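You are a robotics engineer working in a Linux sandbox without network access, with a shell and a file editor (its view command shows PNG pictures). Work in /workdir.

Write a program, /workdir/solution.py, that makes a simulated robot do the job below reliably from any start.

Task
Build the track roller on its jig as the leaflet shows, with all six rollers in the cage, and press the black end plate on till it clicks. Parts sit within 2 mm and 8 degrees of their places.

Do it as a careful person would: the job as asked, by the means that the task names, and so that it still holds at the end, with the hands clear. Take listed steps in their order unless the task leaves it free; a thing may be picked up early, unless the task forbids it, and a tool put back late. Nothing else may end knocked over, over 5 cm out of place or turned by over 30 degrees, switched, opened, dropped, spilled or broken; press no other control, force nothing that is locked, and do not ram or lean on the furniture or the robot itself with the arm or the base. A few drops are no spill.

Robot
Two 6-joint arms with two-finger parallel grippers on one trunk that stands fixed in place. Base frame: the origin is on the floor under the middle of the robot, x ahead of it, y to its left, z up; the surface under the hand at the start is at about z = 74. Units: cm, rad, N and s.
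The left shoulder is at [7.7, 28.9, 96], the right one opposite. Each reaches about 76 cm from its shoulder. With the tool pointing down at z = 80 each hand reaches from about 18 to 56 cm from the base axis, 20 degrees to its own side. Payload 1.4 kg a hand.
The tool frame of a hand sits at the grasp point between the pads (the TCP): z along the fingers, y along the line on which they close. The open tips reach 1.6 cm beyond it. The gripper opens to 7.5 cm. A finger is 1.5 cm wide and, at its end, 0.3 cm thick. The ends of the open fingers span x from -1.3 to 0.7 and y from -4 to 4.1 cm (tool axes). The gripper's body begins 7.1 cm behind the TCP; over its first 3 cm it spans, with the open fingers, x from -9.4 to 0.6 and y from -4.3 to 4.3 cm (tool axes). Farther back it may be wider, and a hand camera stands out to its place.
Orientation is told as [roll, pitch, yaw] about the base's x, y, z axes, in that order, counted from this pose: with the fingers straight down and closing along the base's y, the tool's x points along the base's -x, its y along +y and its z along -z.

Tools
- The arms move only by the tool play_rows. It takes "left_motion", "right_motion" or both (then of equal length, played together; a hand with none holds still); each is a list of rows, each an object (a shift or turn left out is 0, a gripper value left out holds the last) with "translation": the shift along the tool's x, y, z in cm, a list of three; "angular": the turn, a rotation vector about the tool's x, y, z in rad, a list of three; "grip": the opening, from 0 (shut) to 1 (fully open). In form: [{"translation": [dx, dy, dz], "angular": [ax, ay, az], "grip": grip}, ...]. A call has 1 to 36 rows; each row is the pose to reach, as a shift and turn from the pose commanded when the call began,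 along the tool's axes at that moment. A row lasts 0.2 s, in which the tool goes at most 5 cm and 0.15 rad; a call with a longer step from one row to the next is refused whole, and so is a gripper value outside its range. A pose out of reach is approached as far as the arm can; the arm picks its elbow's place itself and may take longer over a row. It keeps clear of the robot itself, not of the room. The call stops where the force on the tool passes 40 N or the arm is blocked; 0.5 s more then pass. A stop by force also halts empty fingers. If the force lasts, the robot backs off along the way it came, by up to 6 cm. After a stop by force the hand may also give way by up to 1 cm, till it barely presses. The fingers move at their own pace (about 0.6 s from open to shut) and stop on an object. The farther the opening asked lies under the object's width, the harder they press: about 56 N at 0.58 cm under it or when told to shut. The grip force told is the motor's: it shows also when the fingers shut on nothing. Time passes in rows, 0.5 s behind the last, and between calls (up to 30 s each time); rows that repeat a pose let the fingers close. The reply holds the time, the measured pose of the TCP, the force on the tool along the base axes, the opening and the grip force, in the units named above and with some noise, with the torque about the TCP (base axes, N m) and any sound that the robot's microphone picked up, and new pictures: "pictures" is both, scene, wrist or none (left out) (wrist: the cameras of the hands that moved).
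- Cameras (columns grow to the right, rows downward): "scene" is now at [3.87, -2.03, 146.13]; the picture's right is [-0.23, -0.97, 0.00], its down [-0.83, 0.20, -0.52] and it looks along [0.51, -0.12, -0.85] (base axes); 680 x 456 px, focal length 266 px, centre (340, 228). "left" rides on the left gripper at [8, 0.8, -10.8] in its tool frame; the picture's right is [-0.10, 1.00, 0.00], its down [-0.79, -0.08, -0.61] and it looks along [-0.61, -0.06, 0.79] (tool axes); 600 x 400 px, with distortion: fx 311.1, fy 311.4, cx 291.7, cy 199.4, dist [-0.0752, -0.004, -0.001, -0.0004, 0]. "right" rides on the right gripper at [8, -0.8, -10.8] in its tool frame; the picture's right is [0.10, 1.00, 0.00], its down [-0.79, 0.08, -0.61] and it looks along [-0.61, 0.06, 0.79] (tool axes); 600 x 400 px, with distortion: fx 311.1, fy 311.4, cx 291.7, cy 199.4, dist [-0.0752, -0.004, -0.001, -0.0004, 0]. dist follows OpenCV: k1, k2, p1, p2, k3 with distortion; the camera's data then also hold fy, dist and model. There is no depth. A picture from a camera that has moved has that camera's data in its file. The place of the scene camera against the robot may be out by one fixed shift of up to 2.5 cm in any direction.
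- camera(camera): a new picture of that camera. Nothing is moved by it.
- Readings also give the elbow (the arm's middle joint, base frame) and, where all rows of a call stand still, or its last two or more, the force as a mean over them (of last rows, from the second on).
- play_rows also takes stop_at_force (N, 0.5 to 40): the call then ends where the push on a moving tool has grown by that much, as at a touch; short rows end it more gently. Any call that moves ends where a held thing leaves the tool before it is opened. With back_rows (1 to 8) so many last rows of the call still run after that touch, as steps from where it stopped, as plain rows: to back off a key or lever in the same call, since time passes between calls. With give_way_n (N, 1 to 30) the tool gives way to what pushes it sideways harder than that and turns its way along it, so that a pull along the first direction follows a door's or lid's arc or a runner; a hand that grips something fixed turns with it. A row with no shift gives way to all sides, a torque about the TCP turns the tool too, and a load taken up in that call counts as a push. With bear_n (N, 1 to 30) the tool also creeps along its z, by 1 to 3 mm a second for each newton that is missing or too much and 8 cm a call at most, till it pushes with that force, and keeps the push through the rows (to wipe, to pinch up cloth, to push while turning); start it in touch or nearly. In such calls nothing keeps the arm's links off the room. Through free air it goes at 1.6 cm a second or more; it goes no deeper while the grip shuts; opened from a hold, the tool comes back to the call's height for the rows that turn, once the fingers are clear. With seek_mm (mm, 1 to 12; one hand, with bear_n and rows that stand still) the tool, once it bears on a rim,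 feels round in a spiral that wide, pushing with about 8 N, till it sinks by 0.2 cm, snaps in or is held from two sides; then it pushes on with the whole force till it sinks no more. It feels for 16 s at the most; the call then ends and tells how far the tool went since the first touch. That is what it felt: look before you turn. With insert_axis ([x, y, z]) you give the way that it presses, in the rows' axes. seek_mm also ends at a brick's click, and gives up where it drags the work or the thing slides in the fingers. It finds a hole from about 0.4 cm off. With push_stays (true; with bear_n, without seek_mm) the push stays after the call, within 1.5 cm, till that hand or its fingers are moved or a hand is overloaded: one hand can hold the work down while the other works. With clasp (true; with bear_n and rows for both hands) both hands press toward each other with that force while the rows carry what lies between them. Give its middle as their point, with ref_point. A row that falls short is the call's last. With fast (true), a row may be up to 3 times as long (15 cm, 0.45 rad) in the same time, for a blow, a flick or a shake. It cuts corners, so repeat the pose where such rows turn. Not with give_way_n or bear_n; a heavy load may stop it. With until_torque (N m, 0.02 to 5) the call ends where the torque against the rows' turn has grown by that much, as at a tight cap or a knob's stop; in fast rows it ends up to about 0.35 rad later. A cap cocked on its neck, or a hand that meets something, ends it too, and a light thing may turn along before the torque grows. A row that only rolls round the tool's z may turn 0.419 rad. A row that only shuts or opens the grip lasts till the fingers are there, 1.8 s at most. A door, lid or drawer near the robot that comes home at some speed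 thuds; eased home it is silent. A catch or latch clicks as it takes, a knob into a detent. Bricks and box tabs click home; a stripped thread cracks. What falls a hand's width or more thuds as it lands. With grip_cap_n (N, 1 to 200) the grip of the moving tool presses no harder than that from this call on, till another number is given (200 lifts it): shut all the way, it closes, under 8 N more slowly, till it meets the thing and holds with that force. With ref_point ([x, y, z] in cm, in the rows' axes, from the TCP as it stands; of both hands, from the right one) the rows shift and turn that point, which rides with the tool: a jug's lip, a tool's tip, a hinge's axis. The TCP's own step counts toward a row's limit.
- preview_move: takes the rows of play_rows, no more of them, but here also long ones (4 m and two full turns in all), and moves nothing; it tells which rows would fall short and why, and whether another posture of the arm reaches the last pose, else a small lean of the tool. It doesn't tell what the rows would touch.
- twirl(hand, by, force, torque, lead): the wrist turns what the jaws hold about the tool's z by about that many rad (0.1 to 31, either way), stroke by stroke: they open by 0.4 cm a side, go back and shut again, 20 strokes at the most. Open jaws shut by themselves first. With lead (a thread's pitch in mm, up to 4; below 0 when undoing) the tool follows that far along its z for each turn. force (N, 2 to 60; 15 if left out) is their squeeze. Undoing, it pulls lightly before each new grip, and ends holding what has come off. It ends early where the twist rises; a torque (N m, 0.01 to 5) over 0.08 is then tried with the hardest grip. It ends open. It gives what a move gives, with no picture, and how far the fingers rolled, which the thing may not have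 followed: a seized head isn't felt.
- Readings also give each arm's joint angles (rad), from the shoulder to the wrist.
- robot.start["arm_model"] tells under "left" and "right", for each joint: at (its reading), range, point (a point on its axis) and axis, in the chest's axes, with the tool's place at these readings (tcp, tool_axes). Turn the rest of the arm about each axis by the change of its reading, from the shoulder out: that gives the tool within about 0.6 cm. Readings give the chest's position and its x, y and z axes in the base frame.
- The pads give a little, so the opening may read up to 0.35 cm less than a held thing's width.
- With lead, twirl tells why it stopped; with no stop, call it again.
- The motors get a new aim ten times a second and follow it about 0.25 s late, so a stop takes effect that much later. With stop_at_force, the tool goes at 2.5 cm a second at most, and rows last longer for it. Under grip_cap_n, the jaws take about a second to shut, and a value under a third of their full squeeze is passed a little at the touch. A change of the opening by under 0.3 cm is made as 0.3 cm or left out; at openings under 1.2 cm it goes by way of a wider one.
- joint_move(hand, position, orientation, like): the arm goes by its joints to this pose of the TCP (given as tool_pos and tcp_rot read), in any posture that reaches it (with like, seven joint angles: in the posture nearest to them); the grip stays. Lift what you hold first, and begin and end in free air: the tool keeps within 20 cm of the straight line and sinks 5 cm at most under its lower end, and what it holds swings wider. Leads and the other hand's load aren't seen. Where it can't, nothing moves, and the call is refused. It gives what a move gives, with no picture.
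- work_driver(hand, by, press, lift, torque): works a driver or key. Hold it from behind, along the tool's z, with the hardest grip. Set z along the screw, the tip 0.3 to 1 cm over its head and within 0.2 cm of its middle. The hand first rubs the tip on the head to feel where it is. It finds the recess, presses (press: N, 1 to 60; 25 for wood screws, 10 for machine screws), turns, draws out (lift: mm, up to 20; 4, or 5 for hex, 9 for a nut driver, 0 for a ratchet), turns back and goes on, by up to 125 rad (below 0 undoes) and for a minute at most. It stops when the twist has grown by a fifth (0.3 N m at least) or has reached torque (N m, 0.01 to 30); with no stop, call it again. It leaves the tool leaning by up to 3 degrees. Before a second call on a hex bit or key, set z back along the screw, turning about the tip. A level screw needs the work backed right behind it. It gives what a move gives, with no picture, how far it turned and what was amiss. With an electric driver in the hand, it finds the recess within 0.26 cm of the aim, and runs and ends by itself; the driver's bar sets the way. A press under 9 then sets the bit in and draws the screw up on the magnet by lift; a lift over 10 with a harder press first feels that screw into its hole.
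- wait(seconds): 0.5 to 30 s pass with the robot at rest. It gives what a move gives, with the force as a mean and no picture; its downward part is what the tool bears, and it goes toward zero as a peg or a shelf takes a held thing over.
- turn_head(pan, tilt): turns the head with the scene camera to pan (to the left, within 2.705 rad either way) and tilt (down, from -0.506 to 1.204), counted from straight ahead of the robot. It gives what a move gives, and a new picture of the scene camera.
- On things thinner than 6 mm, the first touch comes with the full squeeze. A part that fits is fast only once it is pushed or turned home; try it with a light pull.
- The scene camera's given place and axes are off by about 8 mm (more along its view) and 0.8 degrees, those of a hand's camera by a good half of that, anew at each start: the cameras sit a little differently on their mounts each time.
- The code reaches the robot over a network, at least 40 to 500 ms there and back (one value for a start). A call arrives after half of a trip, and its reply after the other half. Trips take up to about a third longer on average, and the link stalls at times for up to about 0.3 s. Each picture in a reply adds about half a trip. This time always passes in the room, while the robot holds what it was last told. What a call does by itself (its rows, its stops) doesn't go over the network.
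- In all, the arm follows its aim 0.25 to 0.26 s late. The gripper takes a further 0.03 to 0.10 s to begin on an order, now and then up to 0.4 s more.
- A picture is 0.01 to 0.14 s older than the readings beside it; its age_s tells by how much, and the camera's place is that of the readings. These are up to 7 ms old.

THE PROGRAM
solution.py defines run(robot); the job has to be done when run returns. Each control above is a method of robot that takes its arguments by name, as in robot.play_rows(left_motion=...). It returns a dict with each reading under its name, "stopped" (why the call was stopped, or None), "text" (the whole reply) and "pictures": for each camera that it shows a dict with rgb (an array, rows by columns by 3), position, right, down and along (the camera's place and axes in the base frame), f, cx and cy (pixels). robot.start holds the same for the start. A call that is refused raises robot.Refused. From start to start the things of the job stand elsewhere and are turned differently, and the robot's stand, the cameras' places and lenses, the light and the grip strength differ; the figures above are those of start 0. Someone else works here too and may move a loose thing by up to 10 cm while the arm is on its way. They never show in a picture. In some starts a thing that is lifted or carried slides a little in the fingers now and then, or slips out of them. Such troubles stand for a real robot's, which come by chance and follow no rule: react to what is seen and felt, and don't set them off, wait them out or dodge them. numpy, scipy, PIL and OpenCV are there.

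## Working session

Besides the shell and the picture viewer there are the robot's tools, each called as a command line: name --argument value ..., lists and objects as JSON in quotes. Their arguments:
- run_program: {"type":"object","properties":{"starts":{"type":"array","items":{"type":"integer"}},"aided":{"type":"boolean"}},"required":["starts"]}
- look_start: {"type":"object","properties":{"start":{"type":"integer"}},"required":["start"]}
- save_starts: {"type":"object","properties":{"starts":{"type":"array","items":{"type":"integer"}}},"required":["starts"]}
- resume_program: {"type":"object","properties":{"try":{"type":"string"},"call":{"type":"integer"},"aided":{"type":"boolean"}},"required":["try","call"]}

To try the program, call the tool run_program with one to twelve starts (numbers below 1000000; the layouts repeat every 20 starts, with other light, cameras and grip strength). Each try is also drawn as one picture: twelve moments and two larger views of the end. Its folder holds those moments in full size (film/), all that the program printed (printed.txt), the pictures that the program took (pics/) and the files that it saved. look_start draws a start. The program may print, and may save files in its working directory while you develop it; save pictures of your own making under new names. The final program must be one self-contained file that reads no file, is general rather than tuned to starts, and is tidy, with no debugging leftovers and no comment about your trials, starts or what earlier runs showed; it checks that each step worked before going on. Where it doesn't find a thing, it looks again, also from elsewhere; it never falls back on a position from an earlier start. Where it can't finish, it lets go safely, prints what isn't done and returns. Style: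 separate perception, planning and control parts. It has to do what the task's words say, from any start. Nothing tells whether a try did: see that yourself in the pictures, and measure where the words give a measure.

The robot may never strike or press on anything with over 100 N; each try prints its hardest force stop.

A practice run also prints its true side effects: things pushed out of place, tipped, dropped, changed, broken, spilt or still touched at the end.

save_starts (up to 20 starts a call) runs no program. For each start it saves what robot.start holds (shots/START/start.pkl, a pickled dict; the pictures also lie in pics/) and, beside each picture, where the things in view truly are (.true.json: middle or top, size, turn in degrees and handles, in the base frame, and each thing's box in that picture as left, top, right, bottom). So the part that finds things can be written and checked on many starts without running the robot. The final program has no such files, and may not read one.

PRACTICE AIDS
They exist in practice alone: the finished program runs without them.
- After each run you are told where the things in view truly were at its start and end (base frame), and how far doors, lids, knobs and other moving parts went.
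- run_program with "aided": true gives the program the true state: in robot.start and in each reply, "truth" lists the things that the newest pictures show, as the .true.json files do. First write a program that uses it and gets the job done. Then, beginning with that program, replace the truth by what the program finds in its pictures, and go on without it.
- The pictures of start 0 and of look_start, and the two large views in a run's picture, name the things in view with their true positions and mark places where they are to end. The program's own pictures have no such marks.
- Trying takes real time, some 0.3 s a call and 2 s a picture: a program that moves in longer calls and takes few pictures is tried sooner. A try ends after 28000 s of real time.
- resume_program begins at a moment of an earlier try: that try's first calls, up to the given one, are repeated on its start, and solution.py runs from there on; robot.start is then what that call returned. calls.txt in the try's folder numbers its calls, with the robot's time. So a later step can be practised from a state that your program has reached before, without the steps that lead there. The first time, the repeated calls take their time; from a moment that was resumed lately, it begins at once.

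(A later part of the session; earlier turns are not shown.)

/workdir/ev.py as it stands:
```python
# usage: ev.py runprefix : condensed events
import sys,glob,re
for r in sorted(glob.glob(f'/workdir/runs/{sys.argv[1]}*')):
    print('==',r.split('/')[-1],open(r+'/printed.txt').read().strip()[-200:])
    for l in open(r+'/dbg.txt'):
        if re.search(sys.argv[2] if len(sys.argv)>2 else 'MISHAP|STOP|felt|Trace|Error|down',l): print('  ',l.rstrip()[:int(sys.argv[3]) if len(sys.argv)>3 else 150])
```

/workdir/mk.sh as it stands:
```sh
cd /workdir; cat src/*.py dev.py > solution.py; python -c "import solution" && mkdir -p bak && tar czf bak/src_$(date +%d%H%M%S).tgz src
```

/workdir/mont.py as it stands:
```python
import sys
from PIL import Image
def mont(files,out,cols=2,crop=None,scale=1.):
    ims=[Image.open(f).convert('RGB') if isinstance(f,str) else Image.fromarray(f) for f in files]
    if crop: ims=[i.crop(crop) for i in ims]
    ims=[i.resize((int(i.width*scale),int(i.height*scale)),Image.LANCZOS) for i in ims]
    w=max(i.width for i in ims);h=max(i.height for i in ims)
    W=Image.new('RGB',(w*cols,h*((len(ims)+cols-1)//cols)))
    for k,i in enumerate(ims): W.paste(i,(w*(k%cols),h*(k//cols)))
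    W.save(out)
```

View /workdir/a.png

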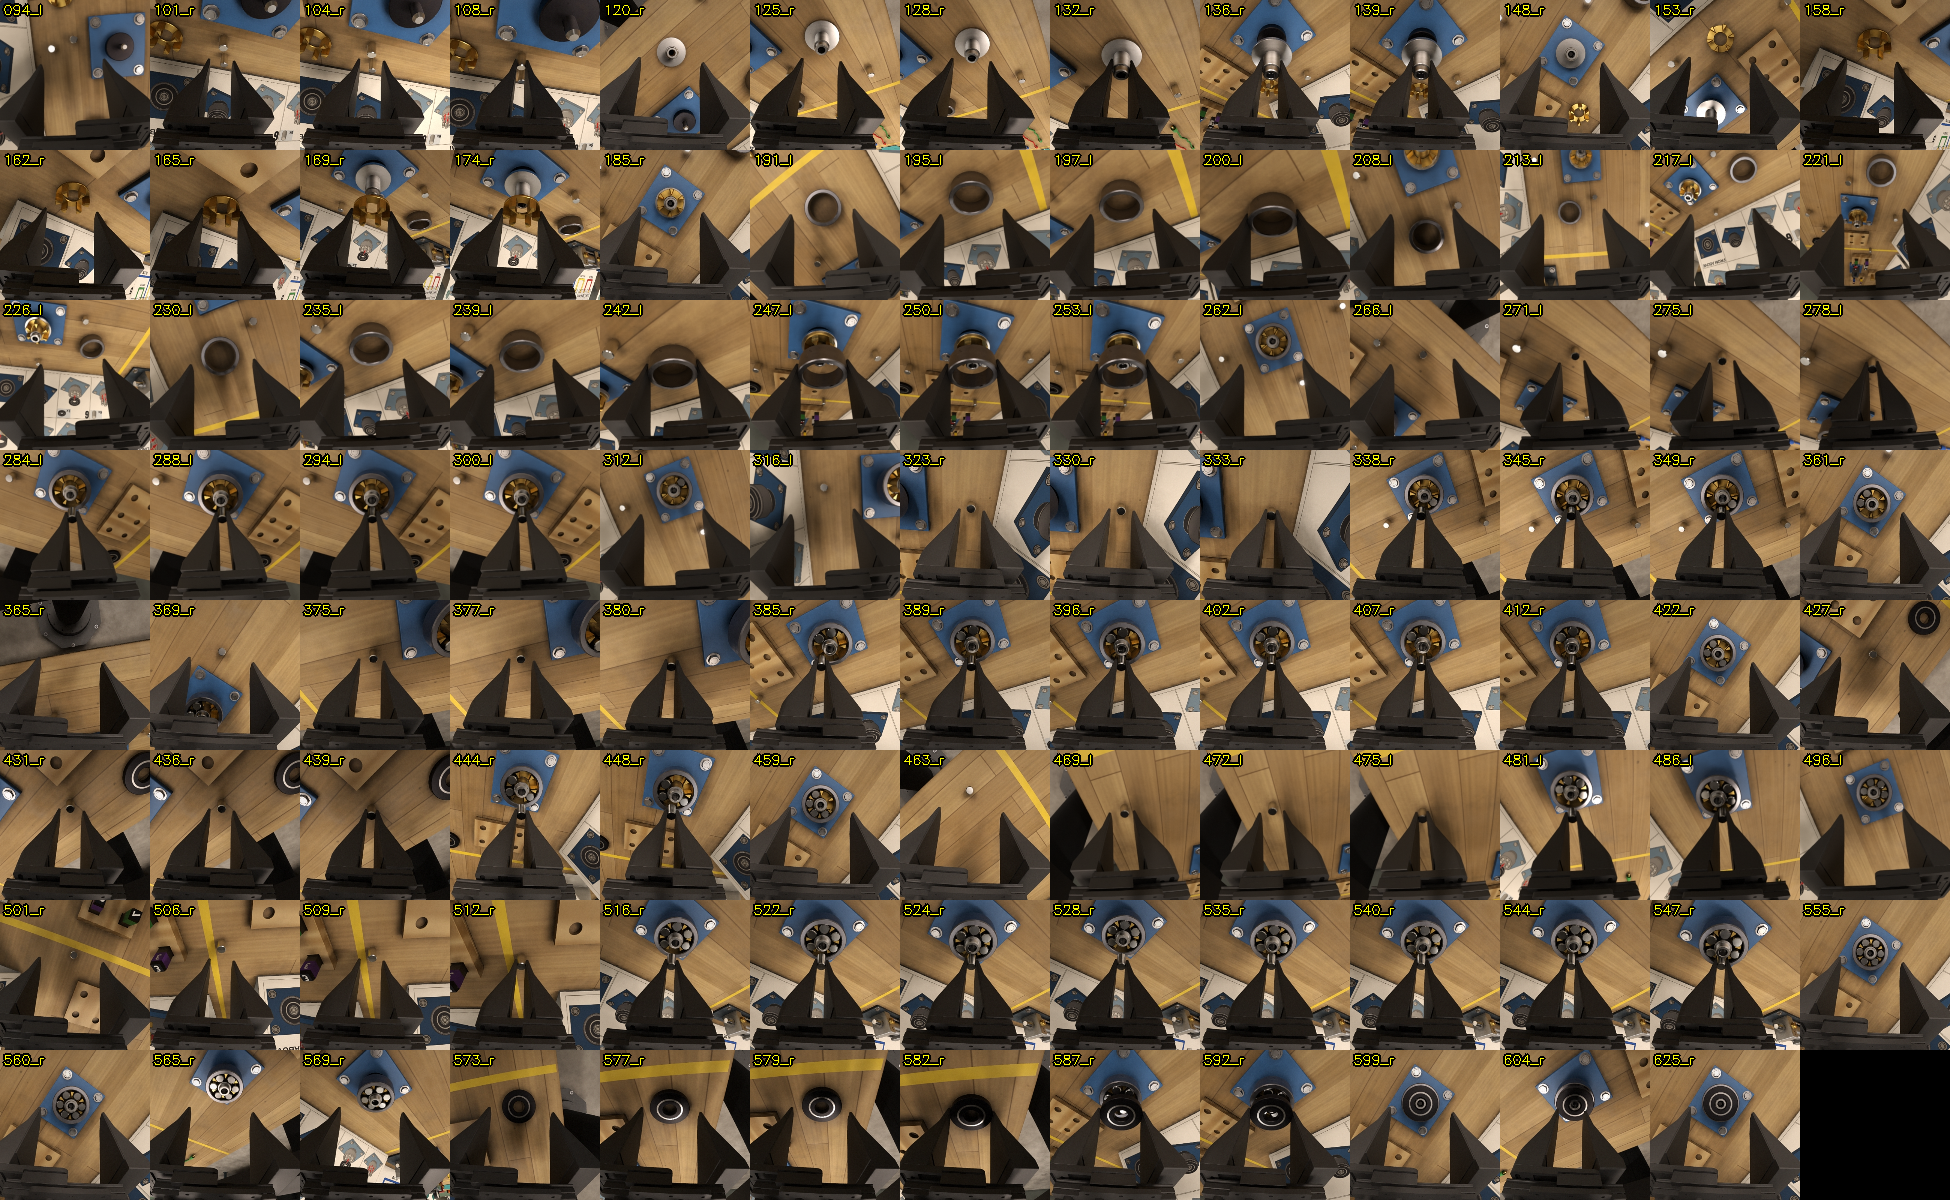

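View /workdir/b.png

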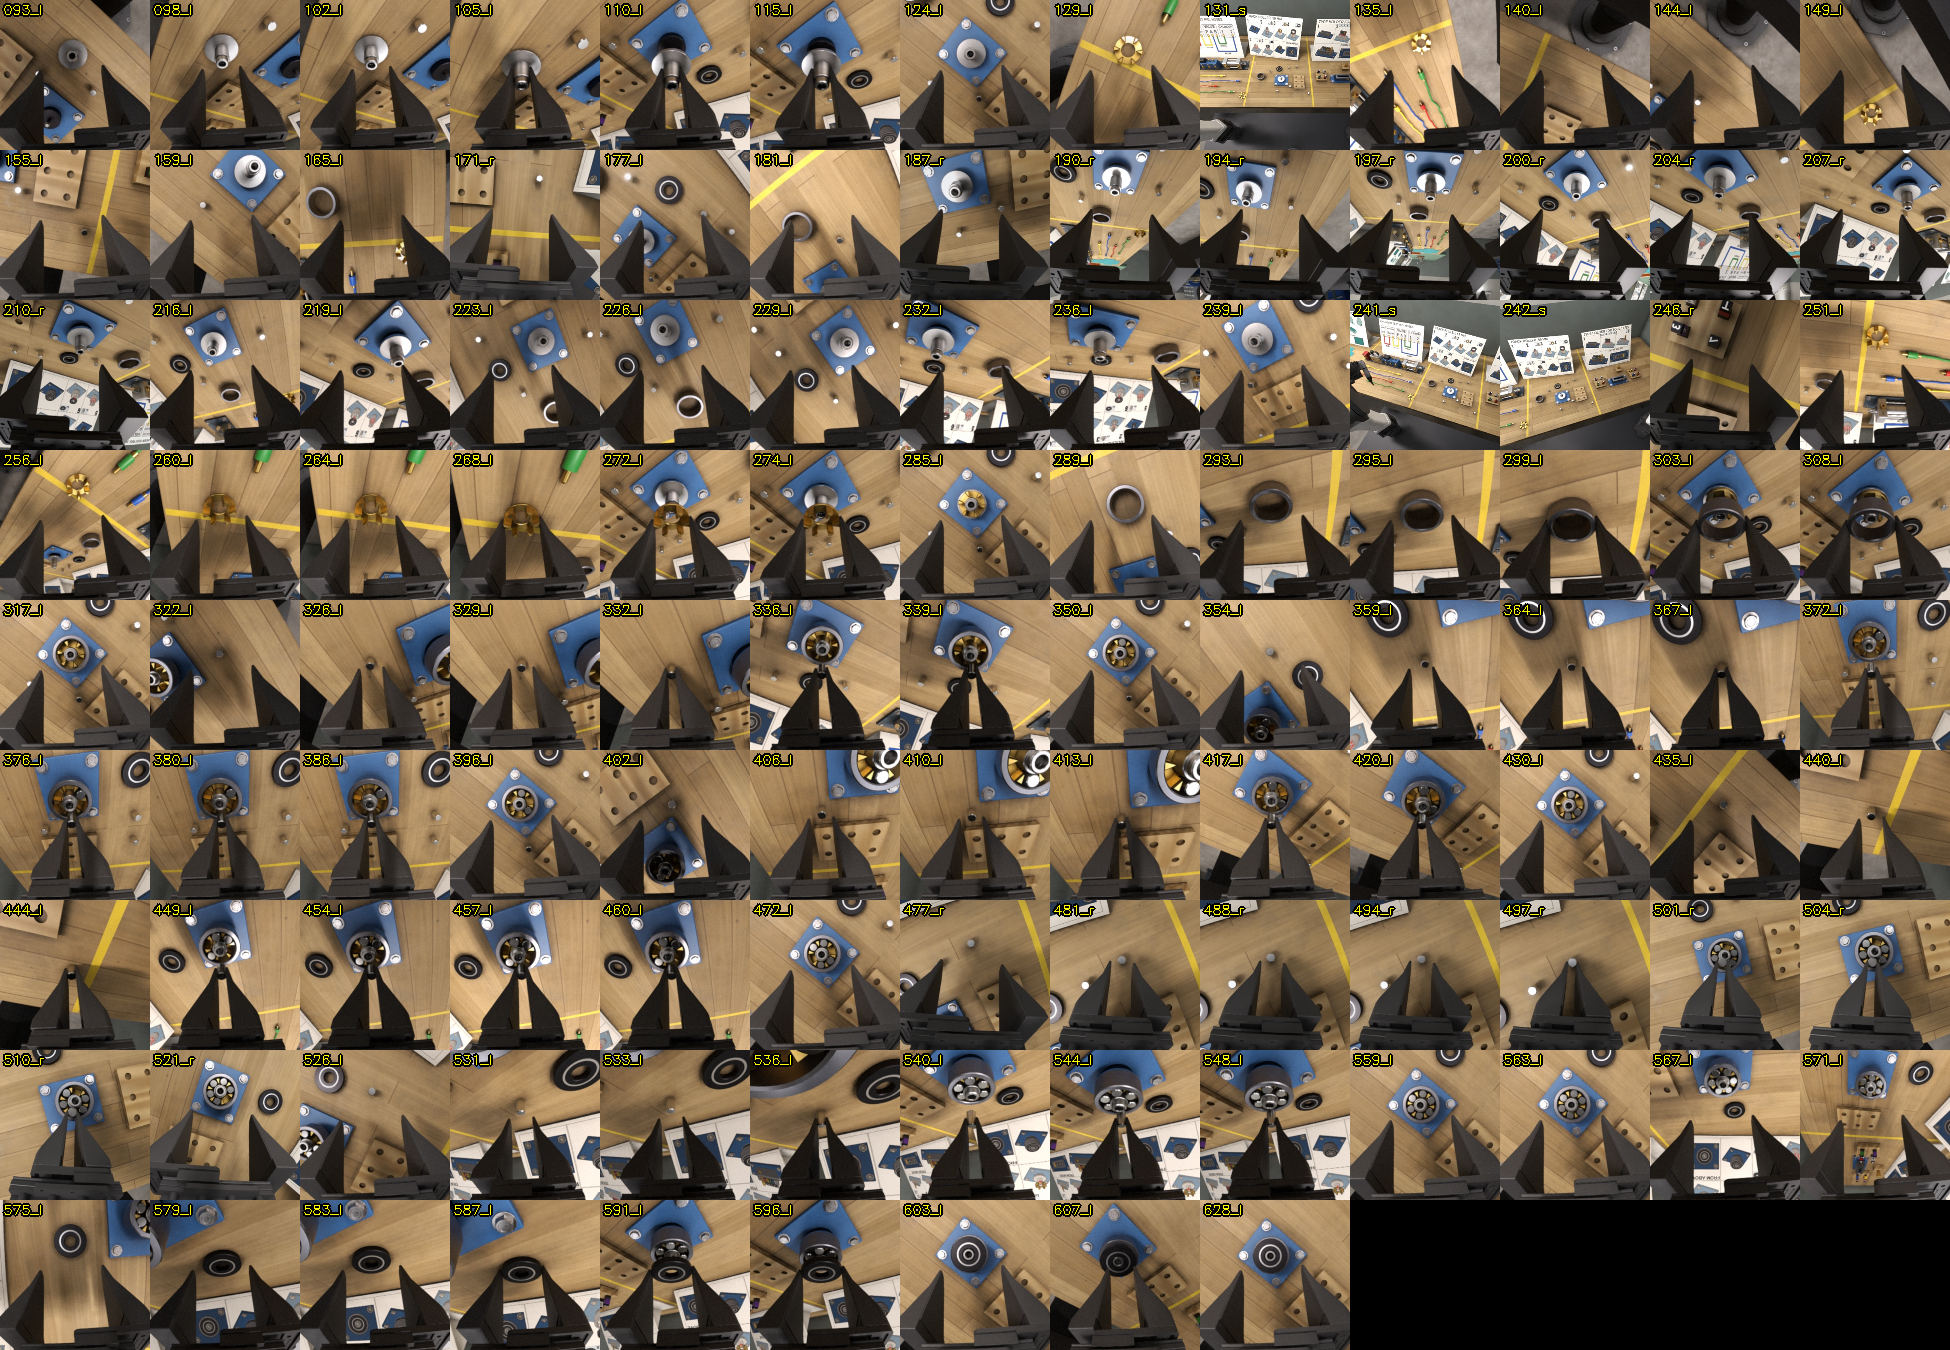

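View /workdir/c.png

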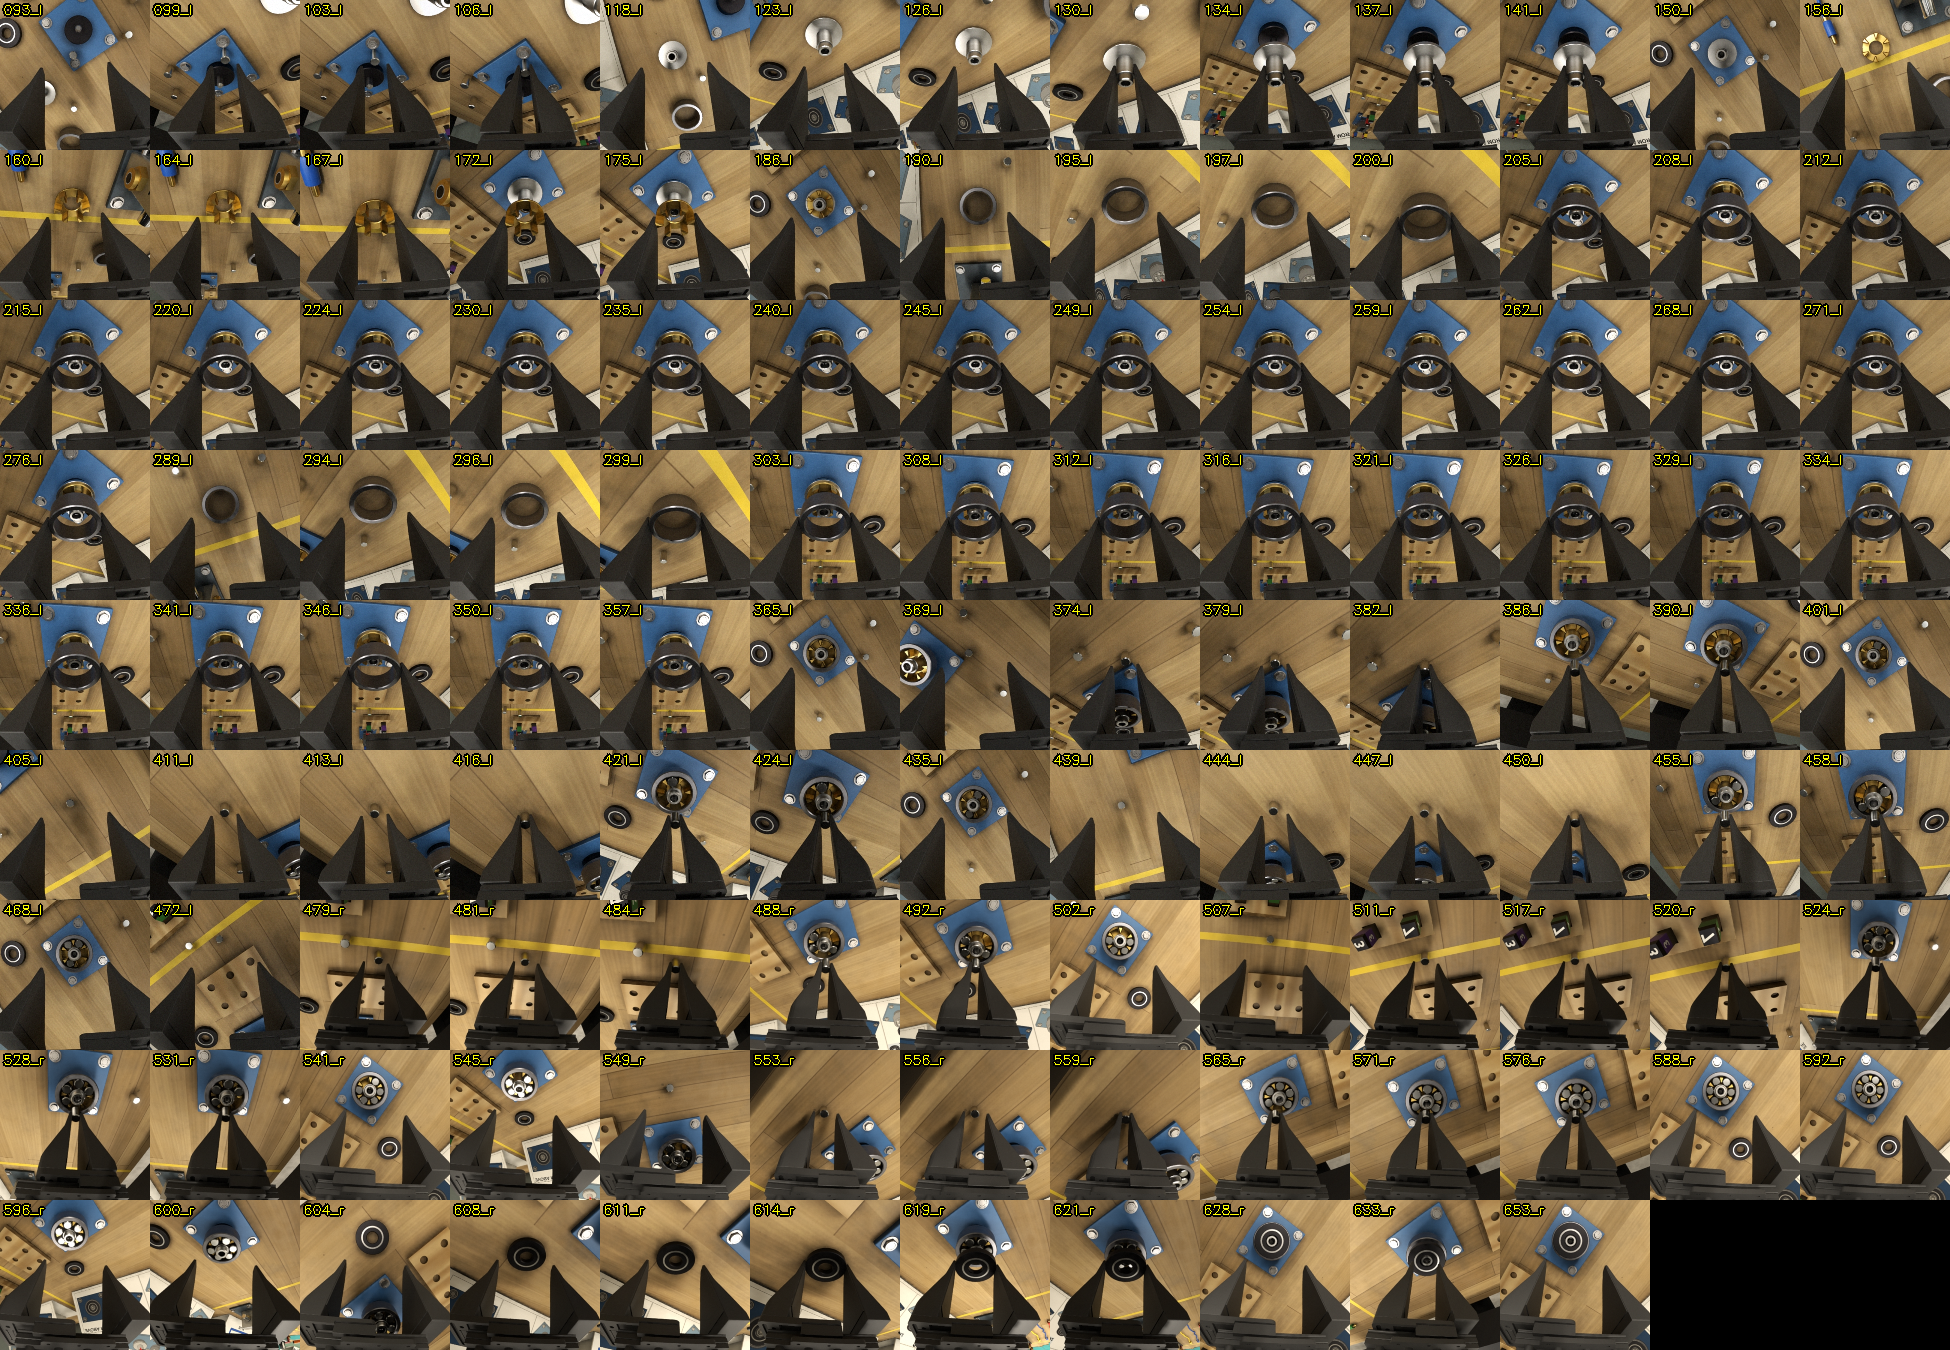

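```bash
cd /workdir && sh mk.sh && cat dev.py | head -70
```

```text
import pickle, time, traceback
np.set_printoptions(precision=2,suppress=True,linewidth=170)
class Log:
    def __init__(s,robot):
        s.r=robot; s.start=robot.start; s.Refused=robot.Refused; s.n=0; s.log=[(0,'start',{},s.strip(robot.start))]; s.lines=[]
    def strip(s,d):
        d=dict(d); d['pictures']={c:{k:(cv2.imencode('.png',v,[cv2.IMWRITE_PNG_COMPRESSION,1])[1] if k=='rgb' else v) for k,v in p.items()} for c,p in (d.get('pictures') or {}).items()}; d['tag']=None; return d
    def __getattr__(s,n):
        def f(*a,**kw):
            s.n+=1; d=getattr(s.r,n)(*a,**kw); s.log.append((s.n,n,kw,s.strip(d)))
            if d.get('stopped'): dbg('STOPPED',d['stopped'])
            return d
        return f
def fmt(a):
    if isinstance(a,(float,np.floating)): return '%.2f'%a
    if isinstance(a,(list,tuple)): return '['+' '.join(fmt(x) for x in a)+']'
    if isinstance(a,np.ndarray): return '['+' '.join('%.1f'%x for x in a.ravel())+']'
    return str(a)
def dbg(*a,**kw):
    d=LOG.log[-1][3]
    if 'fits' in kw: d.setdefault('fits',[]).extend(kw.pop('fits'))
    d.update(kw)
    if a: LOG.lines.append('%d '%LOG.n+' '.join(fmt(x) for x in a))
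job_run=run
def run(robot):
    global LOG
    LOG=Log(robot)
    try: job_run(LOG)
    except Exception: dbg(traceback.format_exc()); print(traceback.format_exc()[-600:])
    finally:
        pickle.dump(LOG.log,open('log.pkl','wb')); open('dbg.txt','w').write('\n'.join(LOG.lines)+'\n')
```

run_program --starts '[2215,2219]' --aided true

```text
start 2215: the program ran to its end; ended at 2519 s after 775 calls; force stops 0; side effects: none; picture: runs/052_start2215/film.png
truly, at the start (base frame, cm): flanged inner race middle [31.8, 4.1, 75.8], turned -149.0 degrees; brass cage middle [30.9, 35.7, 74.9], turned 47.0 degrees; steel tyre middle [46.5, 24.4, 75.2], turned 59.0 degrees; bearing roller middle [56.3, -3.5, 75.0], turned -5.0 degrees; bearing roller middle [32.6, -11.4, 75.0], turned -136.0 degrees; bearing roller middle [38.0, 1.7, 75.0], turned 34.0 degrees; bearing roller middle [51.6, 17.5, 75.0], turned 53.0 degrees; bearing roller middle [34.4, 11.1, 75.0], turned 114.0 degrees; bearing roller middle [55.2, 2.8, 75.0], turned -111.0 degrees; black end plate middle [54.4, 10.6, 74.4], turned -43.0 degrees; roller block middle [42.3, -5.0, 74.6], turned -90.0 degrees; green steel type middle [44.9, -20.3, 77.0], turned -90.0 degrees; blue hose plug middle [42.9, 41.4, 74.7], turned -180.0 degrees; green hose plug middle [33.9, 43.9, 74.7], turned -180.0 degrees; red steel type middle [44.9, -24.7, 77.0], turned 0.0 degrees; purple steel type middle [49.7, -20.3, 77.0], turned -90.0 degrees
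truly, at the end (base frame, cm): flanged inner race middle [43.8, 8.5, 77.8], turned -129.0 degrees; steel tyre middle [43.7, 8.6, 77.7], turned 38.0 degrees; black end plate middle [43.8, 8.5, 79.3], turned -83.0 degrees; green hose plug middle [33.9, 43.9, 74.7], turned -180.0 degrees; red hose plug middle [38.4, 56.9, 74.7], turned -180.0 degrees; blue hose plug middle [42.9, 41.4, 74.7], turned -180.0 degrees; blue steel type middle [44.9, -51.3, 77.0], turned 0.0 degrees; orange steel type middle [44.9, -55.7, 77.0], turned -90.0 degrees; yellow hose plug middle [47.4, 54.9, 74.7], turned -180.0 degrees; type block middle [47.3, -53.5, 75.1], turned -90.0 degrees; yellow steel type middle [49.7, -51.3, 77.0], turned -90.0 degrees; red steel type middle [44.9, -24.7, 77.0], turned 0.0 degrees
The track roller is built.

start 2219: the program ran to its end; ended at 1720 s after 651 calls; force stops 0; side effects: none; picture: runs/052_start2219/film.png
truly, at the start (base frame, cm): flanged inner race middle [45.8, 3.8, 75.8], turned 175.0 degrees; brass cage middle [38.8, 26.2, 74.9], turned 38.0 degrees; steel tyre middle [47.0, 15.5, 75.2], turned -109.0 degrees; bearing roller middle [34.8, -24.8, 75.0], turned -79.0 degrees; bearing roller middle [30.4, -22.8, 75.0], turned 147.0 degrees; bearing roller middle [36.6, 1.2, 75.8], turned 172.0 degrees; bearing roller middle [42.1, 9.2, 75.0], turned -37.0 degrees; bearing roller middle [27.7, 3.6, 75.0], turned 37.0 degrees; bearing roller middle [23.7, -0.7, 75.0], turned -164.0 degrees; black end plate middle [44.2, -8.7, 74.4], turned -18.0 degrees; roller block middle [32.3, -15.0, 74.6], turned -90.0 degrees; red hose plug middle [28.4, 46.9, 74.7], turned -180.0 degrees; yellow hose plug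 middle [37.4, 44.9, 74.7], turned -180.0 degrees; green steel type middle [34.9, -30.3, 77.0], turned -90.0 degrees; green hose plug middle [23.9, 33.9, 74.7], turned -180.0 degrees; purple steel type middle [39.7, -30.3, 77.0], turned -90.0 degrees
truly, at the end (base frame, cm): flanged inner race middle [33.8, -1.5, 77.8], turned 165.0 degrees; brass cage middle [33.8, -1.5, 77.4], turned 88.0 degrees; steel tyre middle [33.9, -1.5, 77.7], turned -84.0 degrees; bearing roller middle [35.3, -2.3, 77.8], turned -178.0 degrees; bearing roller middle [32.4, -0.6, 77.8], turned 12.0 degrees; bearing roller middle [35.4, -0.7, 77.8], turned 32.0 degrees; bearing roller middle [33.8, 0.2, 77.8], turned -5.0 degrees; black end plate middle [33.8, -1.5, 79.3], turned 2.0 degrees; red hose plug middle [28.4, 46.9, 74.7], turned -180.0 degrees; green hose plug middle [23.9, 33.9, 74.7], turned -180.0 degrees; red steel type middle [34.9, -34.7, 77.0], turned 0.0 degrees; blue steel type middle [34.9, -61.3, 77.0], turned 0.0 degrees; green steel type middle [34.9, -30.3, 77.0], turned -90.0 degrees; yellow hose plug middle [37.4, 44.9, 74.7], turned -180.0 degrees; white steel type middle [39.7, -34.7, 77.0], turned -180.0 degrees; orange steel type middle [34.9, -65.7, 77.0], turned -90.0 degrees
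The track roller is built.
```

```bash
cd /workdir && python ev.py 052 'TAKE|MISHAP|STOPPED|RESCUE|SHOVE|TURN|CENTRE' 130; awk '/TAKE tyre/{f=1} /TAKE roller/{if(f)exit} f' runs/052_start2219/dbg.txt | cut -c1-110 | head -64; cat lib.py | head -40
```

```text
== 052_start2215 The track roller is built.
   70 TAKE inner race [31.7 2.5 74.0] left 1.00 [310.0 8.0] [330.0 8.0]
   351 RESCUE cage left shut 4.40 [-1.1 -0.0 3.0]
   363 TAKE cage [35.9 18.9 74.0] left 1.10 [-0.3 8.0] [329.9 8.0]
   399 TAKE tyre [46.6 22.9 74.0] left 0.90 [350.0 8.0] [330.0 8.0]
   431 TAKE roller [34.4 9.5 74.0] left 2.00 [250.0 0.0] [270.0 0.0]
   478 TAKE roller [51.8 15.9 74.0] left 2.10 [80.0 0.0] [30.0 0.0]
   514 TAKE roller [38.1 0.0 74.0] left 2.90 [270.0 0.0] [220.0 0.0]
   551 TAKE roller [56.3 -5.2 74.0] left 7.50 [200.0 -33.0] [90.0 -33.0]
   596 TAKE roller [32.6 -13.2 74.0] left 3.00 [200.0 8.0] [330.0 8.0]
   653 TAKE roller [55.4 1.3 74.0] left 6.80 [330.0 29.0] [330.0 29.0]
   696 TAKE end plate [54.5 8.9 74.0] left 2.00 [340.0 22.0] [330.0 22.0]
   700 MISHAP the end plate is no longer there
   705 TAKE end plate [54.5 8.9 74.0] left 2.10 [310.0 22.0] [330.0 22.0]
   709 MISHAP the end plate is no longer there
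   731 TAKE end plate [54.5 8.9 74.0] left 2.10 [10.0 22.0] [330.0 22.0]
== 052_start2219 The track roller is built.
   71 TAKE roller [37.3 0.4 74.8] left 1.40 [240.0 8.0] [310.0 8.0]
   93 TAKE inner race [46.4 2.8 74.0] left 1.20 [320.0 15.0] [310.0 15.0]
   129 TAKE cage [39.8 25.4 74.0] left 1.10 [282.2 8.0] [329.7 8.0]
   163 TAKE tyre [47.8 14.7 74.0] left 1.00 [310.0 8.0] [310.0 8.0]
   176 STOPPED stopped in row 9 (left hand): the held thing left the tool; the commanded pose is now the measured one
   176 MISHAP the tyre left the fingers
   203 TAKE tyre [43.6 8.6 74.0] left 0.90 [320.0 8.0] [280.0 8.0]
   283 MISHAP the tyre doesn't go in
   294 TAKE tyre [37.7 15.8 74.0] left 0.90 [320.0 8.0] [340.0 8.0]
   324 TAKE roller [28.3 2.8 74.0] left 2.80 [330.0 0.0] [210.0 0.0]
   357 TAKE roller [29.7 11.4 74.0] left 2.20 [240.0 0.0] [30.0 0.0]
   396 TAKE roller [42.7 8.3 74.0] left 3.20 [240.0 0.0] [250.0 0.0]
   431 TAKE roller [35.3 -25.9 74.0] right 2.00 [70.0 0.0] [330.0 0.0]
   467 TAKE roller [30.8 -23.8 74.0] right 2.10 [0.0 0.0] [90.0 0.0]
   480 STOPPED stopped in row 10 (right hand): the held thing left the tool; the commanded pose is now the measured one
   480 MISHAP the roller left the fingers
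   505 TAKE roller [34.1 -18.2 75.2] right 2.30 [310.0 0.0] [150.0 0.0]
   548 TAKE roller [24.1 -1.5 74.0] left 4.10 [270.0 0.0] [70.0 0.0]
   596 TAKE end plate [44.8 -9.6 74.0] right 2.20 [30.0 8.0] [50.0 8.0]
163 TAKE tyre [47.8 14.7 74.0] left 1.00 [310.0 8.0] [310.0 8.0]
167 jig 0.87 0.43 [0.2 0.9 -1.1 -0.4 0.1 0.1]
167 locate tyre 0.69 1.00 [-1.7 -0.4 -0.0]
167   off [0.8 -2.3 3.6]
171 locate tyre 0.73 1.00 [0.0 0.3 -0.0]
171   off [0.4 0.8 0.1]
173   shut 5.81 [1.5 -0.3 0.9]
174 load 0.62 0.96 [0.3 0.3 -0.0 0.0 -0.1 0.0] 0.25
176 STOPPED stopped in row 9 (left hand): the held thing left the tool; the commanded pose is now the measured
176 MISHAP the tyre left the fingers
181 jig 0.82 0.37 [-0.5 -0.2 -1.1 -0.0 -0.0 -0.1]
181 recognise tyre [40.7 4.2 74.0] 1.00 []
186 jig 0.97 0.67 [0.5 -0.0 0.2 -0.1 0.0 -0.2]
186 jig 0.97 0.67 [0.3 0.1 0.2 -0.1 0.0 -0.2]
190 jig 0.84 0.70 [0.3 0.8 -1.1 -0.2 0.1 0.1]
190 jig 0.85 0.70 [0.3 0.7 -0.9 -0.3 0.1 0.0]
194 jig 0.88 0.82 [-0.2 0.2 0.0 -0.4 0.0 -0.1]
194 jig 0.88 0.82 [-0.1 0.2 -0.0 -0.4 0.1 -0.1]
199 jig 0.95 0.40 [-0.4 0.3 0.2 0.2 0.0 -0.1]
199 jig 0.95 0.40 [-0.4 0.3 0.2 0.2 0.0 -0.1]
199 recognise end plate [43.6 8.6 74.0] 1.00 []
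199 recognise end plate [43.6 8.6 74.0] 1.00 []
199 recognise end plate [43.6 8.6 74.0] 1.00 []
199 recognise end plate [43.6 8.6 74.0] 1.00 []
199 rummage tyre 0.35 [9.2 11.0 1.1] 0.74 None
203 recognise tyre [43.6 8.6 74.0] 1.00 [[0.71 [0.0 -0.2 0.0]]]
203 locate tyre 0.58 1.00 [0.1 1.6 -0.0]
203 TAKE tyre [43.6 8.6 74.0] left 0.90 [320.0 8.0] [280.0 8.0]
207 jig 0.88 0.52 [-0.0 0.6 -0.4 -0.2 0.1 -0.0]
207 locate tyre 0.68 1.00 [-1.4 -0.2 -0.0]
207   off [3.8 -4.3 4.3]
210 locate tyre 0.67 1.00 [-0.1 -0.1 0.0]
210   off [-0.3 0.7 0.5]
212   shut 5.83 [-0.5 1.1 -1.1]
213 load 0.54 0.96 [1.4 0.0 -0.4 -0.0 0.4 0.0] 0.25
217 jig 0.86 0.58 [-0.5 -1.3 0.2 -0.4 -0.3 -0.1]
217 load 0.61 0.96 [-2.4 -0.3 -1.1 0.2 1.1 -0.0] 0.25
217 jig 0.86 0.57 [-0.5 -1.2 0.2 -0.4 -0.2 -0.1]
217   off [-4.4 -1.8 23.6]
221 load 0.59 0.96 [0.0 -0.1 -0.1 -0.1 0.0 0.0] 0.25
221 jig 0.87 0.62 [-0.3 -0.9 0.1 -0.2 -0.2 -0.1]
221   off [-1.3 -0.3 26.3]
226 load 0.41 0.94 [-0.4 0.7 0.0 -0.1 0.1 0.0] 0.25
226 jig 0.85 0.62 [-0.5 -0.9 0.1 -0.2 -0.2 -0.1]
226   off [-1.2 0.4 27.3]
231 load 0.39 0.95 [-0.9 0.6 0.0 -0.0 -0.0 0.0] 0.25
231 jig 0.87 0.63 [-0.4 -0.8 0.1 -0.1 -0.2 0.0]
231   off [-0.1 0.0 28.3]
232   in 1.40 [0.9 -1.7 11.2] [-1.70 -0.80 5.30]
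236 load 0.49 0.96 [-1.8 -0.5 -0.0 0.1 -0.1 -0.0] 0.25
236 jig 0.82 0.60 [-0.3 -0.7 0.0 -0.0 -0.1 -0.1]
236   off [-7.5 -3.1 30.2]
240 load 0.54 0.94 [-0.0 -0.1 -0.1 -0.1 0.1 0.0] 0.25
240 jig 0.83 0.60 [-0.3 -0.8 -0.1 -0.2 -0.3 -0.0]
240   off [0.1 -0.5 25.8]
241   in 1.40 [-0.3 1.8 0.3] [0.30 0.60 -0.80]
242   in 0.00 [-0.4 2.0 13.0] [0.40 -0.10 9.70]
246 load 0.50 0.95 [-1.6 -0.1 -0.0 -0.1 -0.2 -0.0] 0.25
246 jig 0.78 0.61 [-0.3 -0.8 0.3 -0.5 -0.2 0.0]
246   off [-4.8 -1.5 29.6]
250 load 0.50 0.95 [0.1 0.0 -0.1 -0.0 0.0 0.0] 0.25
250 jig 0.84 0.56 [-0.3 -0.7 0.1 -0.2 -0.3 -0.1]
250   off [0.1 0.9 27.4]
252 load 0.41 0.97 [0.1 0.3 -0.0 0.1 0.0 0.0] 0.25
import glob,pickle,json,sys,time
from PIL import Image
from mont import mont
for f in sorted(glob.glob('/workdir/src/*.py')): exec(compile(open(f).read(),f,'exec'))
np.set_printoptions(precision=3,suppress=True,linewidth=170)
def load(run):
    run=glob.glob(f'/workdir/runs/{run}*')[-1] if not run.startswith('/') else run
    L=pickle.load(open(run+'/log.pkl','rb'))
    for n,name,kw,d in L: d['run']=run; d['n']=n; d['call']=name; d['kw']=kw
    return [d for *_,d in L]
def pic(d,cam=None):
    cam=cam or list(d['pictures'])[0]; p=dict(d['pictures'][cam]); p['rgb']=cv2.imdecode(p['rgb'],1) if 'rgb' in p else np.array(Image.open(sorted(glob.glob(d['run']+'/pics/*scene.png'))[-1]).convert('RGB')); return p
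def grey(a,lo,hi): return np.repeat((255*ramp(a,lo,hi)).astype(np.uint8)[...,None],3,2)
def draw(rgb,uvs,box=None,sc=3,cols=((255,0,0),(0,255,0),(255,0,255),(0,255,255),(255,255,0)),gain=1,rad=16):
    x0,y0,x1,y1=[int(v) for v in (box if box is not None else (0,0,rgb.shape[1],rgb.shape[0]))]
    M=np.array([[sc,0,-sc*x0],[0,sc,-sc*y0]],float)
    im=cv2.warpAffine((255*(rgb/255.)**(1/gain)).astype(np.uint8),M,(int((x1-x0)*sc),int((y1-y0)*sc)),flags=cv2.INTER_CUBIC)
    for k,uv in enumerate(uvs):
        for u in np.reshape(uv,(-1,2)):
            if np.all(np.abs(u)<5000): cv2.circle(im,(int(round((u[0]-x0)*sc*16)),int(round((u[1]-y0)*sc*16))),rad,cols[k%len(cols)],-1,cv2.LINE_AA,4)
    return im
def label(im,t):
    im=np.ascontiguousarray(im); cv2.putText(im,str(t),(3,14),0,0.45,(0,0,0),3); cv2.putText(im,str(t),(3,14),0,0.45,(255,255,0),1); return im
RUNS=sorted(glob.glob('/workdir/runs/01[12]_*'))
def readq(K,d,side):
    T=shift(d[side+'_tool_pos']); T[:3,:3]=Rotation.from_euler('xyz',d[side+'_tcp_rot']).as_matrix(); return K.angles(T@FINGERS_DOWN)
def truth(d):
    t=d['truth']; return t['things'] if isinstance(t,dict) else t
def hovers():
    CAL=pickle.load(open('/workdir/cal.pkl','rb'))
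    for run in RUNS:
        L=load(run); b=[t for d in L if 'truth' in d for t in truth(d) if t['name']=='roller block'][0]
        J=upright(np.r_[b['centre'][:2],74],np.radians(b['yaw']+90))@shift([1.5,13.5,0])
        if run.endswith('103'): J=upright([33.8,-1.5,74])
        to=CAL[run]['jig']@invert(J)
        for d in L:
            if isinstance(d['tag'],tuple) and d['pictures']:
                side=list(d['pictures'])[0]; K=Kinematics(L[0],side); A=ArmModel(K,CAL[run][side][0]); A.errors=CAL[run][side][1]; q=readq(K,d,side); p=pic(d)
                ts=[t for t in truth(d) if t['name']==d['tag'][1] and apart(t['centre'],d['tag'][2])<0.5]
                if not ts: continue
```

```bash
cd /workdir && cat src/e2_close.py
```

```text
# ======================================================================================
# Perception: close looks
# ======================================================================================

LEAST_SUPPORT = {RACE: 0.45, CAGE: 0.35, TYRE: 0.35, ROLLER: 0.3, END_PLATE: 0.6}
LEAST_SUPPORT_ON_JIG = {RACE: 0.5, CAGE: 0.45, TYRE: 0.52, ROLLER: 0.4, END_PLATE: 0.6}


def bodies(things, drift=np.eye(4)):
    return [tubes(drift @ thing.pose, thing.kind.body) for thing in things]


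def fit_part(view, kind, guess, spread, reach=0.0, heights=(0.0,), blockers=()):
    fitter = OutlineFitter(view, kind.outline, kind.core, blockers)
    return fitter.fit(guess, spread, reach, heights, (3, 2, 2, 2))


def locate(view, kind, guess, blockers=(), reach=0.8, turns=(0.0,)):
    """Fits a part that stands within reach of guess, starting from each of the turns."""
    spread = [0.8, 0.8, 0.01, 0.003, 0.003, 0.1 if kind is CAGE else 1e-4]
    fit = max((fit_part(view, kind, guess @ turn(2, angle), spread, reach, blockers=blockers)
               for angle in turns), key=lambda fit: fit.support)
    dbg('locate', kind.name, fit.support, fit.seen, 10 * step_between(guess, fit.pose)[:3], fits=[(kind.name, fit.pose)]) #dbg
    return Fit(upright(place_of(fit.pose), heading_of(fit.pose)), fit.support, fit.seen)


def shows_part(fit, kind, share=1.0):
    return fit.support > share * LEAST_SUPPORT[kind] and fit.seen > 0.3


def round_top(view, channel, roller, radii=(0.1, 0.25, 0.36)):
    """A channel's values on circles at the height of a roller's top."""
    points = np.multiply.outer(radii, spoke(np.arange(24) * np.pi / 12)) + ROLLER.height * Z
    return view.sample(channel, view.pixels(carry(roller, points)))


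def has_plain_top(view, roller):
    """Whether there is an even face of steel where the roller's top would be."""
    light, steel = (round_top(view, channel, roller) for channel in (view.light, view.steel))
    return light.std() < 0.15 * (light.mean() + 0.2) and steel.mean() > 0.75


def is_lone_roller(view, roller):
    """Whether an even disc of steel stands there by itself. It may mirror something black."""
    light, mirror = (round_top(view, channel, roller) for channel in (view.light, view.mirror))
    return (light.std() < 0.15 * max(light.mean() + 0.2, 0.9) and mirror.mean() > 0.88
            and round_top(view, view.mirror, roller, (0.75, 0.88)).mean() < 0.42)


def without_bolts(view, jig):
    """The view with no metal at the jig's bolts, so that a roller beside one stands alone."""
    view, mirror = copy(view), view.mirror.copy()
    for bolt in carry(jig, WASHERS) * (X + Y) + (PLATE_TOP + ROLLER.height) * Z:
        rim = view.pixels(bolt + 0.8 * spoke(np.arange(16) * np.pi / 8))
        if view.shows(rim).all():
            cv2.fillConvexPoly(mirror, np.rint(rim).astype(np.int32), 0)
    view.mirror = mirror
    return view


def recognise(view, bench, thing, reach):
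    """The part, exactly placed, if the view shows it within reach of where it was; or None."""
    kind, view = thing.part, without_bolts(view, bench.jig)
    above = TopView([view], thing.foot, reach + 5, 0.1 if kind is ROLLER else 0.2)
    scores = above.likeness(kind)
    if kind is ROLLER:
        scores = np.maximum(scores, above.lone_disc(thing.foot[2] - TABLE + kind.height))
    peaks = above.peaks(kind, scores * (apart(above.grid.xy, thing.foot) < reach), 0.4)
    dbg('recognise', kind.name, thing.foot, thing.score, [(p.score, p.foot - thing.foot) for p in peaks]) #dbg
    if not peaks:
        return None
    best = min(peaks, key=lambda peak: apart(peak.foot, thing.foot) - 3 * peak.score)
    foot = bench.ground(best.foot)
    fallen = spot_fallen_roller(view, foot) if kind is ROLLER else None
    if fallen is not None and off_bolts(bench.jig, place_of(fallen)) > 1.1:
        return Thing(FALLEN_ROLLER, fallen, sure=True)
    fit = locate(view, kind, upright(foot), bodies(bench.built) + [tubes(bench.jig, JIG_BODY)],
                 0.35 if kind is ROLLER else 0.8,
                 np.radians([0, 15, 30, -15] if kind is CAGE else [0]))
    if kind is ROLLER and not (is_lone_roller(view, fit.pose)
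                               and off_bolts(bench.jig, place_of(fit.pose)) > 0.9):
        return None
    return Thing(kind, fit.pose, sure=True) if shows_part(fit, kind) else None


def relocate(view, bench, thing):
    """A known part's pose in the terms of the view, or None if it has gone. Where the view
    can't tell, the pose stands."""
    top = thing.foot + thing.kind.height * Z
    if not in_sight(view, top[None], view.blockers[1:] + bodies(bench.built))[0]:
        return thing.pose
    if thing.kind is FALLEN_ROLLER:
        pose = spot_fallen_roller(view, thing.foot)
        if pose is not None and apart(place_of(pose), thing.foot) < 0.8:
            return pose @ turn(2, np.pi * ((invert(thing.pose) @ pose)[0, 0] < 0))
        spine = carry(thing.pose, np.linspace(-0.7 * X, 0.7 * X, 8) + ROLLER.radius * Z)
        return thing.pose if view.sample(view.mirror, view.pixels(spine)).mean() > 0.5 else None
    fit = locate(view, thing.kind, thing.pose, bodies(bench.built))
    return fit.pose if shows_part(fit, thing.kind, 0.75) else None


def triangulate(view, seen, known):
    """A part seen at a slant lies somewhere along the line of sight: where that passes closest
    to the point at which the part is known to stand."""
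    sight = unit(carry(seen, Z) - view.eye)
    return shift((known - place_of(seen)) @ sight * sight) @ seen


def sight_jig(view, bench, blockers=()):
    """How the jig shows in a close view; None if it doesn't."""
    fit = OutlineFitter(view, jig_outline, JIG_BODY, bodies(bench.built) + list(blockers)).fit(
        bench.jig, [0.25, 0.25, 0.2, 0.01, 0.01, 0.01], 0.5, windows=(4, 3, 2, 2))
    dbg(fits=[('jig', fit.pose)]) #dbg
    if fit.seen > 0.3: dbg('jig', fit.support, fit.seen, step_between(bench.jig, fit.pose) * [10, 10, 10, 57, 57, 57]) #dbg
    return fit if fit.support > 0.55 and fit.seen > 0.3 else None


def sight_load(view, kind, guess, loose, blockers=()):
    """The held part's pose, or None if it doesn't show. It is looked for close to guess first.
    loose: it may have slid between the fingers."""
    small, spin = kind is ROLLER, 0.03 if kind is CAGE else 1e-4
    snug = [0.15, 0.06, 0.02, 0.004, 0.004, spin]
    slid = [0.3, 0.04, 0.15, 0.006, 0.01 if small else 0.03, spin]
    shifted = [guess @ swivel(kind.grip_height * Z, turn(1, swing)) @ shift(height * Z)
               for swing, height in product((-0.12, 0, 0.12), (-0.4, 0, 0.4))]
    for starts, spread, reach, share in (([guess], slid if loose else snug, 0.25, 1.0),
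                                         ([guess] if small else shifted, slid, 0.7, 1.25)):
        fit = max((fit_part(view, kind, start, spread, reach, blockers=blockers)
                   for start in starts),
                  key=lambda fit: fit.support)
        dbg('load', fit.support, fit.seen, step_between(guess, fit.pose) * [10, 10, 10, 57, 57, 57], reach, fits=[(kind.name, fit.pose)]) #dbg
        if (shows_part(fit, kind, share)
                and (not small or round_top(view, view.mirror, fit.pose).mean() > 0.65)):
            return fit.pose
    return None


def sight_tyre(view, jig, blockers):
    """How far the seated tyre lies off the jig's axis."""
    seat = jig @ shift(TYRE.seat * Z)
    fit = fit_part(view, TYRE, seat, [0.1, 0.1, 0.01, 0.002, 0.002, 1e-4], 0.2, blockers=blockers)
    dbg('gap', fit.support, 10 * (place_of(fit.pose) - place_of(seat)), fits=[('tyre', fit.pose)]) #dbg
    return (place_of(fit.pose) - place_of(seat)) * shows_part(fit, TYRE)


def cage_turn(start, end):
    """The least angle that turns a cage's pockets from one pose to the other."""
    return wrap(heading_of(invert(start) @ end), np.pi / 3)


def sight_cage(view, jig, bench, blockers=()):
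    """By what angle the cage in the tyre has turned; 0 if the view doesn't tell."""
    drift, fits = jig @ invert(bench.jig), []
    around = [thing for thing in bench.built if thing.kind is not CAGE]
    for angle in np.radians(np.arange(-24, 31, 6)):
        turned = drift @ swivel(bench.axis, turn(2, angle))
        hiding = bodies(around, turned) + list(blockers)
        fitter = OutlineFitter(view, prong_tips_outline, (), hiding)
        fits.append(fitter.fit(turned @ bench.cage.pose, [0.05, 0.05, 0.01, 0.002, 0.002, 0.1],
                               windows=(3, 2, 2)))
    fit = max(fits, key=lambda fit: fit.support * min(fit.seen, 0.7))
    angle = cage_turn(drift @ bench.cage.pose, fit.pose)
    dbg('turned', fit.support, fit.seen, 57.3 * angle) #dbg
    return angle if fit.support > 0.62 and fit.seen > 0.6 else 0.0


def sight_work(view, bench, kind, seats):
    """The part that a steep view, tied to the jig, shows at or over one of the seats; or None."""
    spread = [0.1, 0.1, 0.2, 0.03, 0.03, 0.1 if kind is CAGE else 1e-4]
    around = bodies(thing for thing in bench.built if thing.kind is not ROLLER)
    best, found = LEAST_SUPPORT_ON_JIG[kind], None
    for seat in seats:
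        for height in np.array([0, 0.6, 1.0]) * (kind.entry - kind.seat):
            fit = fit_part(view, kind, seat @ shift(height * Z), spread, 0.2, blockers=around)
            solid = kind is not ROLLER or has_plain_top(view, fit.pose)
            if solid: dbg('work', kind.name, height, fit.support, fit.seen, step_between(seat, fit.pose) * [10, 10, 10, 57, 57, 57]) #dbg
            worth = fit.support - 0.12 * (height > 0)
            if solid and fit.seen > 0.3 and worth > best:
                best, found = worth, Thing(kind, fit.pose, sure=True)
    if found: dbg(fits=[(kind.name, found.pose)]) #dbg
    return found


def is_seated(thing, seats):
    """Whether a part on the jig is down on one of the seats, as near as a view can tell."""
    seat = min(seats, key=lambda seat: apart(place_of(seat), thing.foot))
    turned = thing.kind is CAGE and abs(cage_turn(seat, thing.pose)) > 0.11
    proud = thing.foot[2] - seat[2, 3] > 0.6
    return not (turned or proud or apart(place_of(seat), thing.foot) > 0.35)


def sight_seated_roller(views, bench, roller):
    """The exact pose of a roller in its pocket, or None if no view shows it seated there."""
    feet = []
    for view in views:
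        found = sight_work(view, bench, ROLLER, [roller.pose])
        if found and is_seated(found, [roller.pose]):
            fit = fit_part(view, ROLLER, roller.pose, [0.2, 0.2, 0.01, 0.003, 0.003, 1e-4], 0.25)
            feet.append(place_of(fit.pose))
    dbg('  feet', *[10 * (foot - roller.foot)[:2] for foot in feet]) #dbg
    return upright(np.median(feet, axis=0)) if feet else None
```

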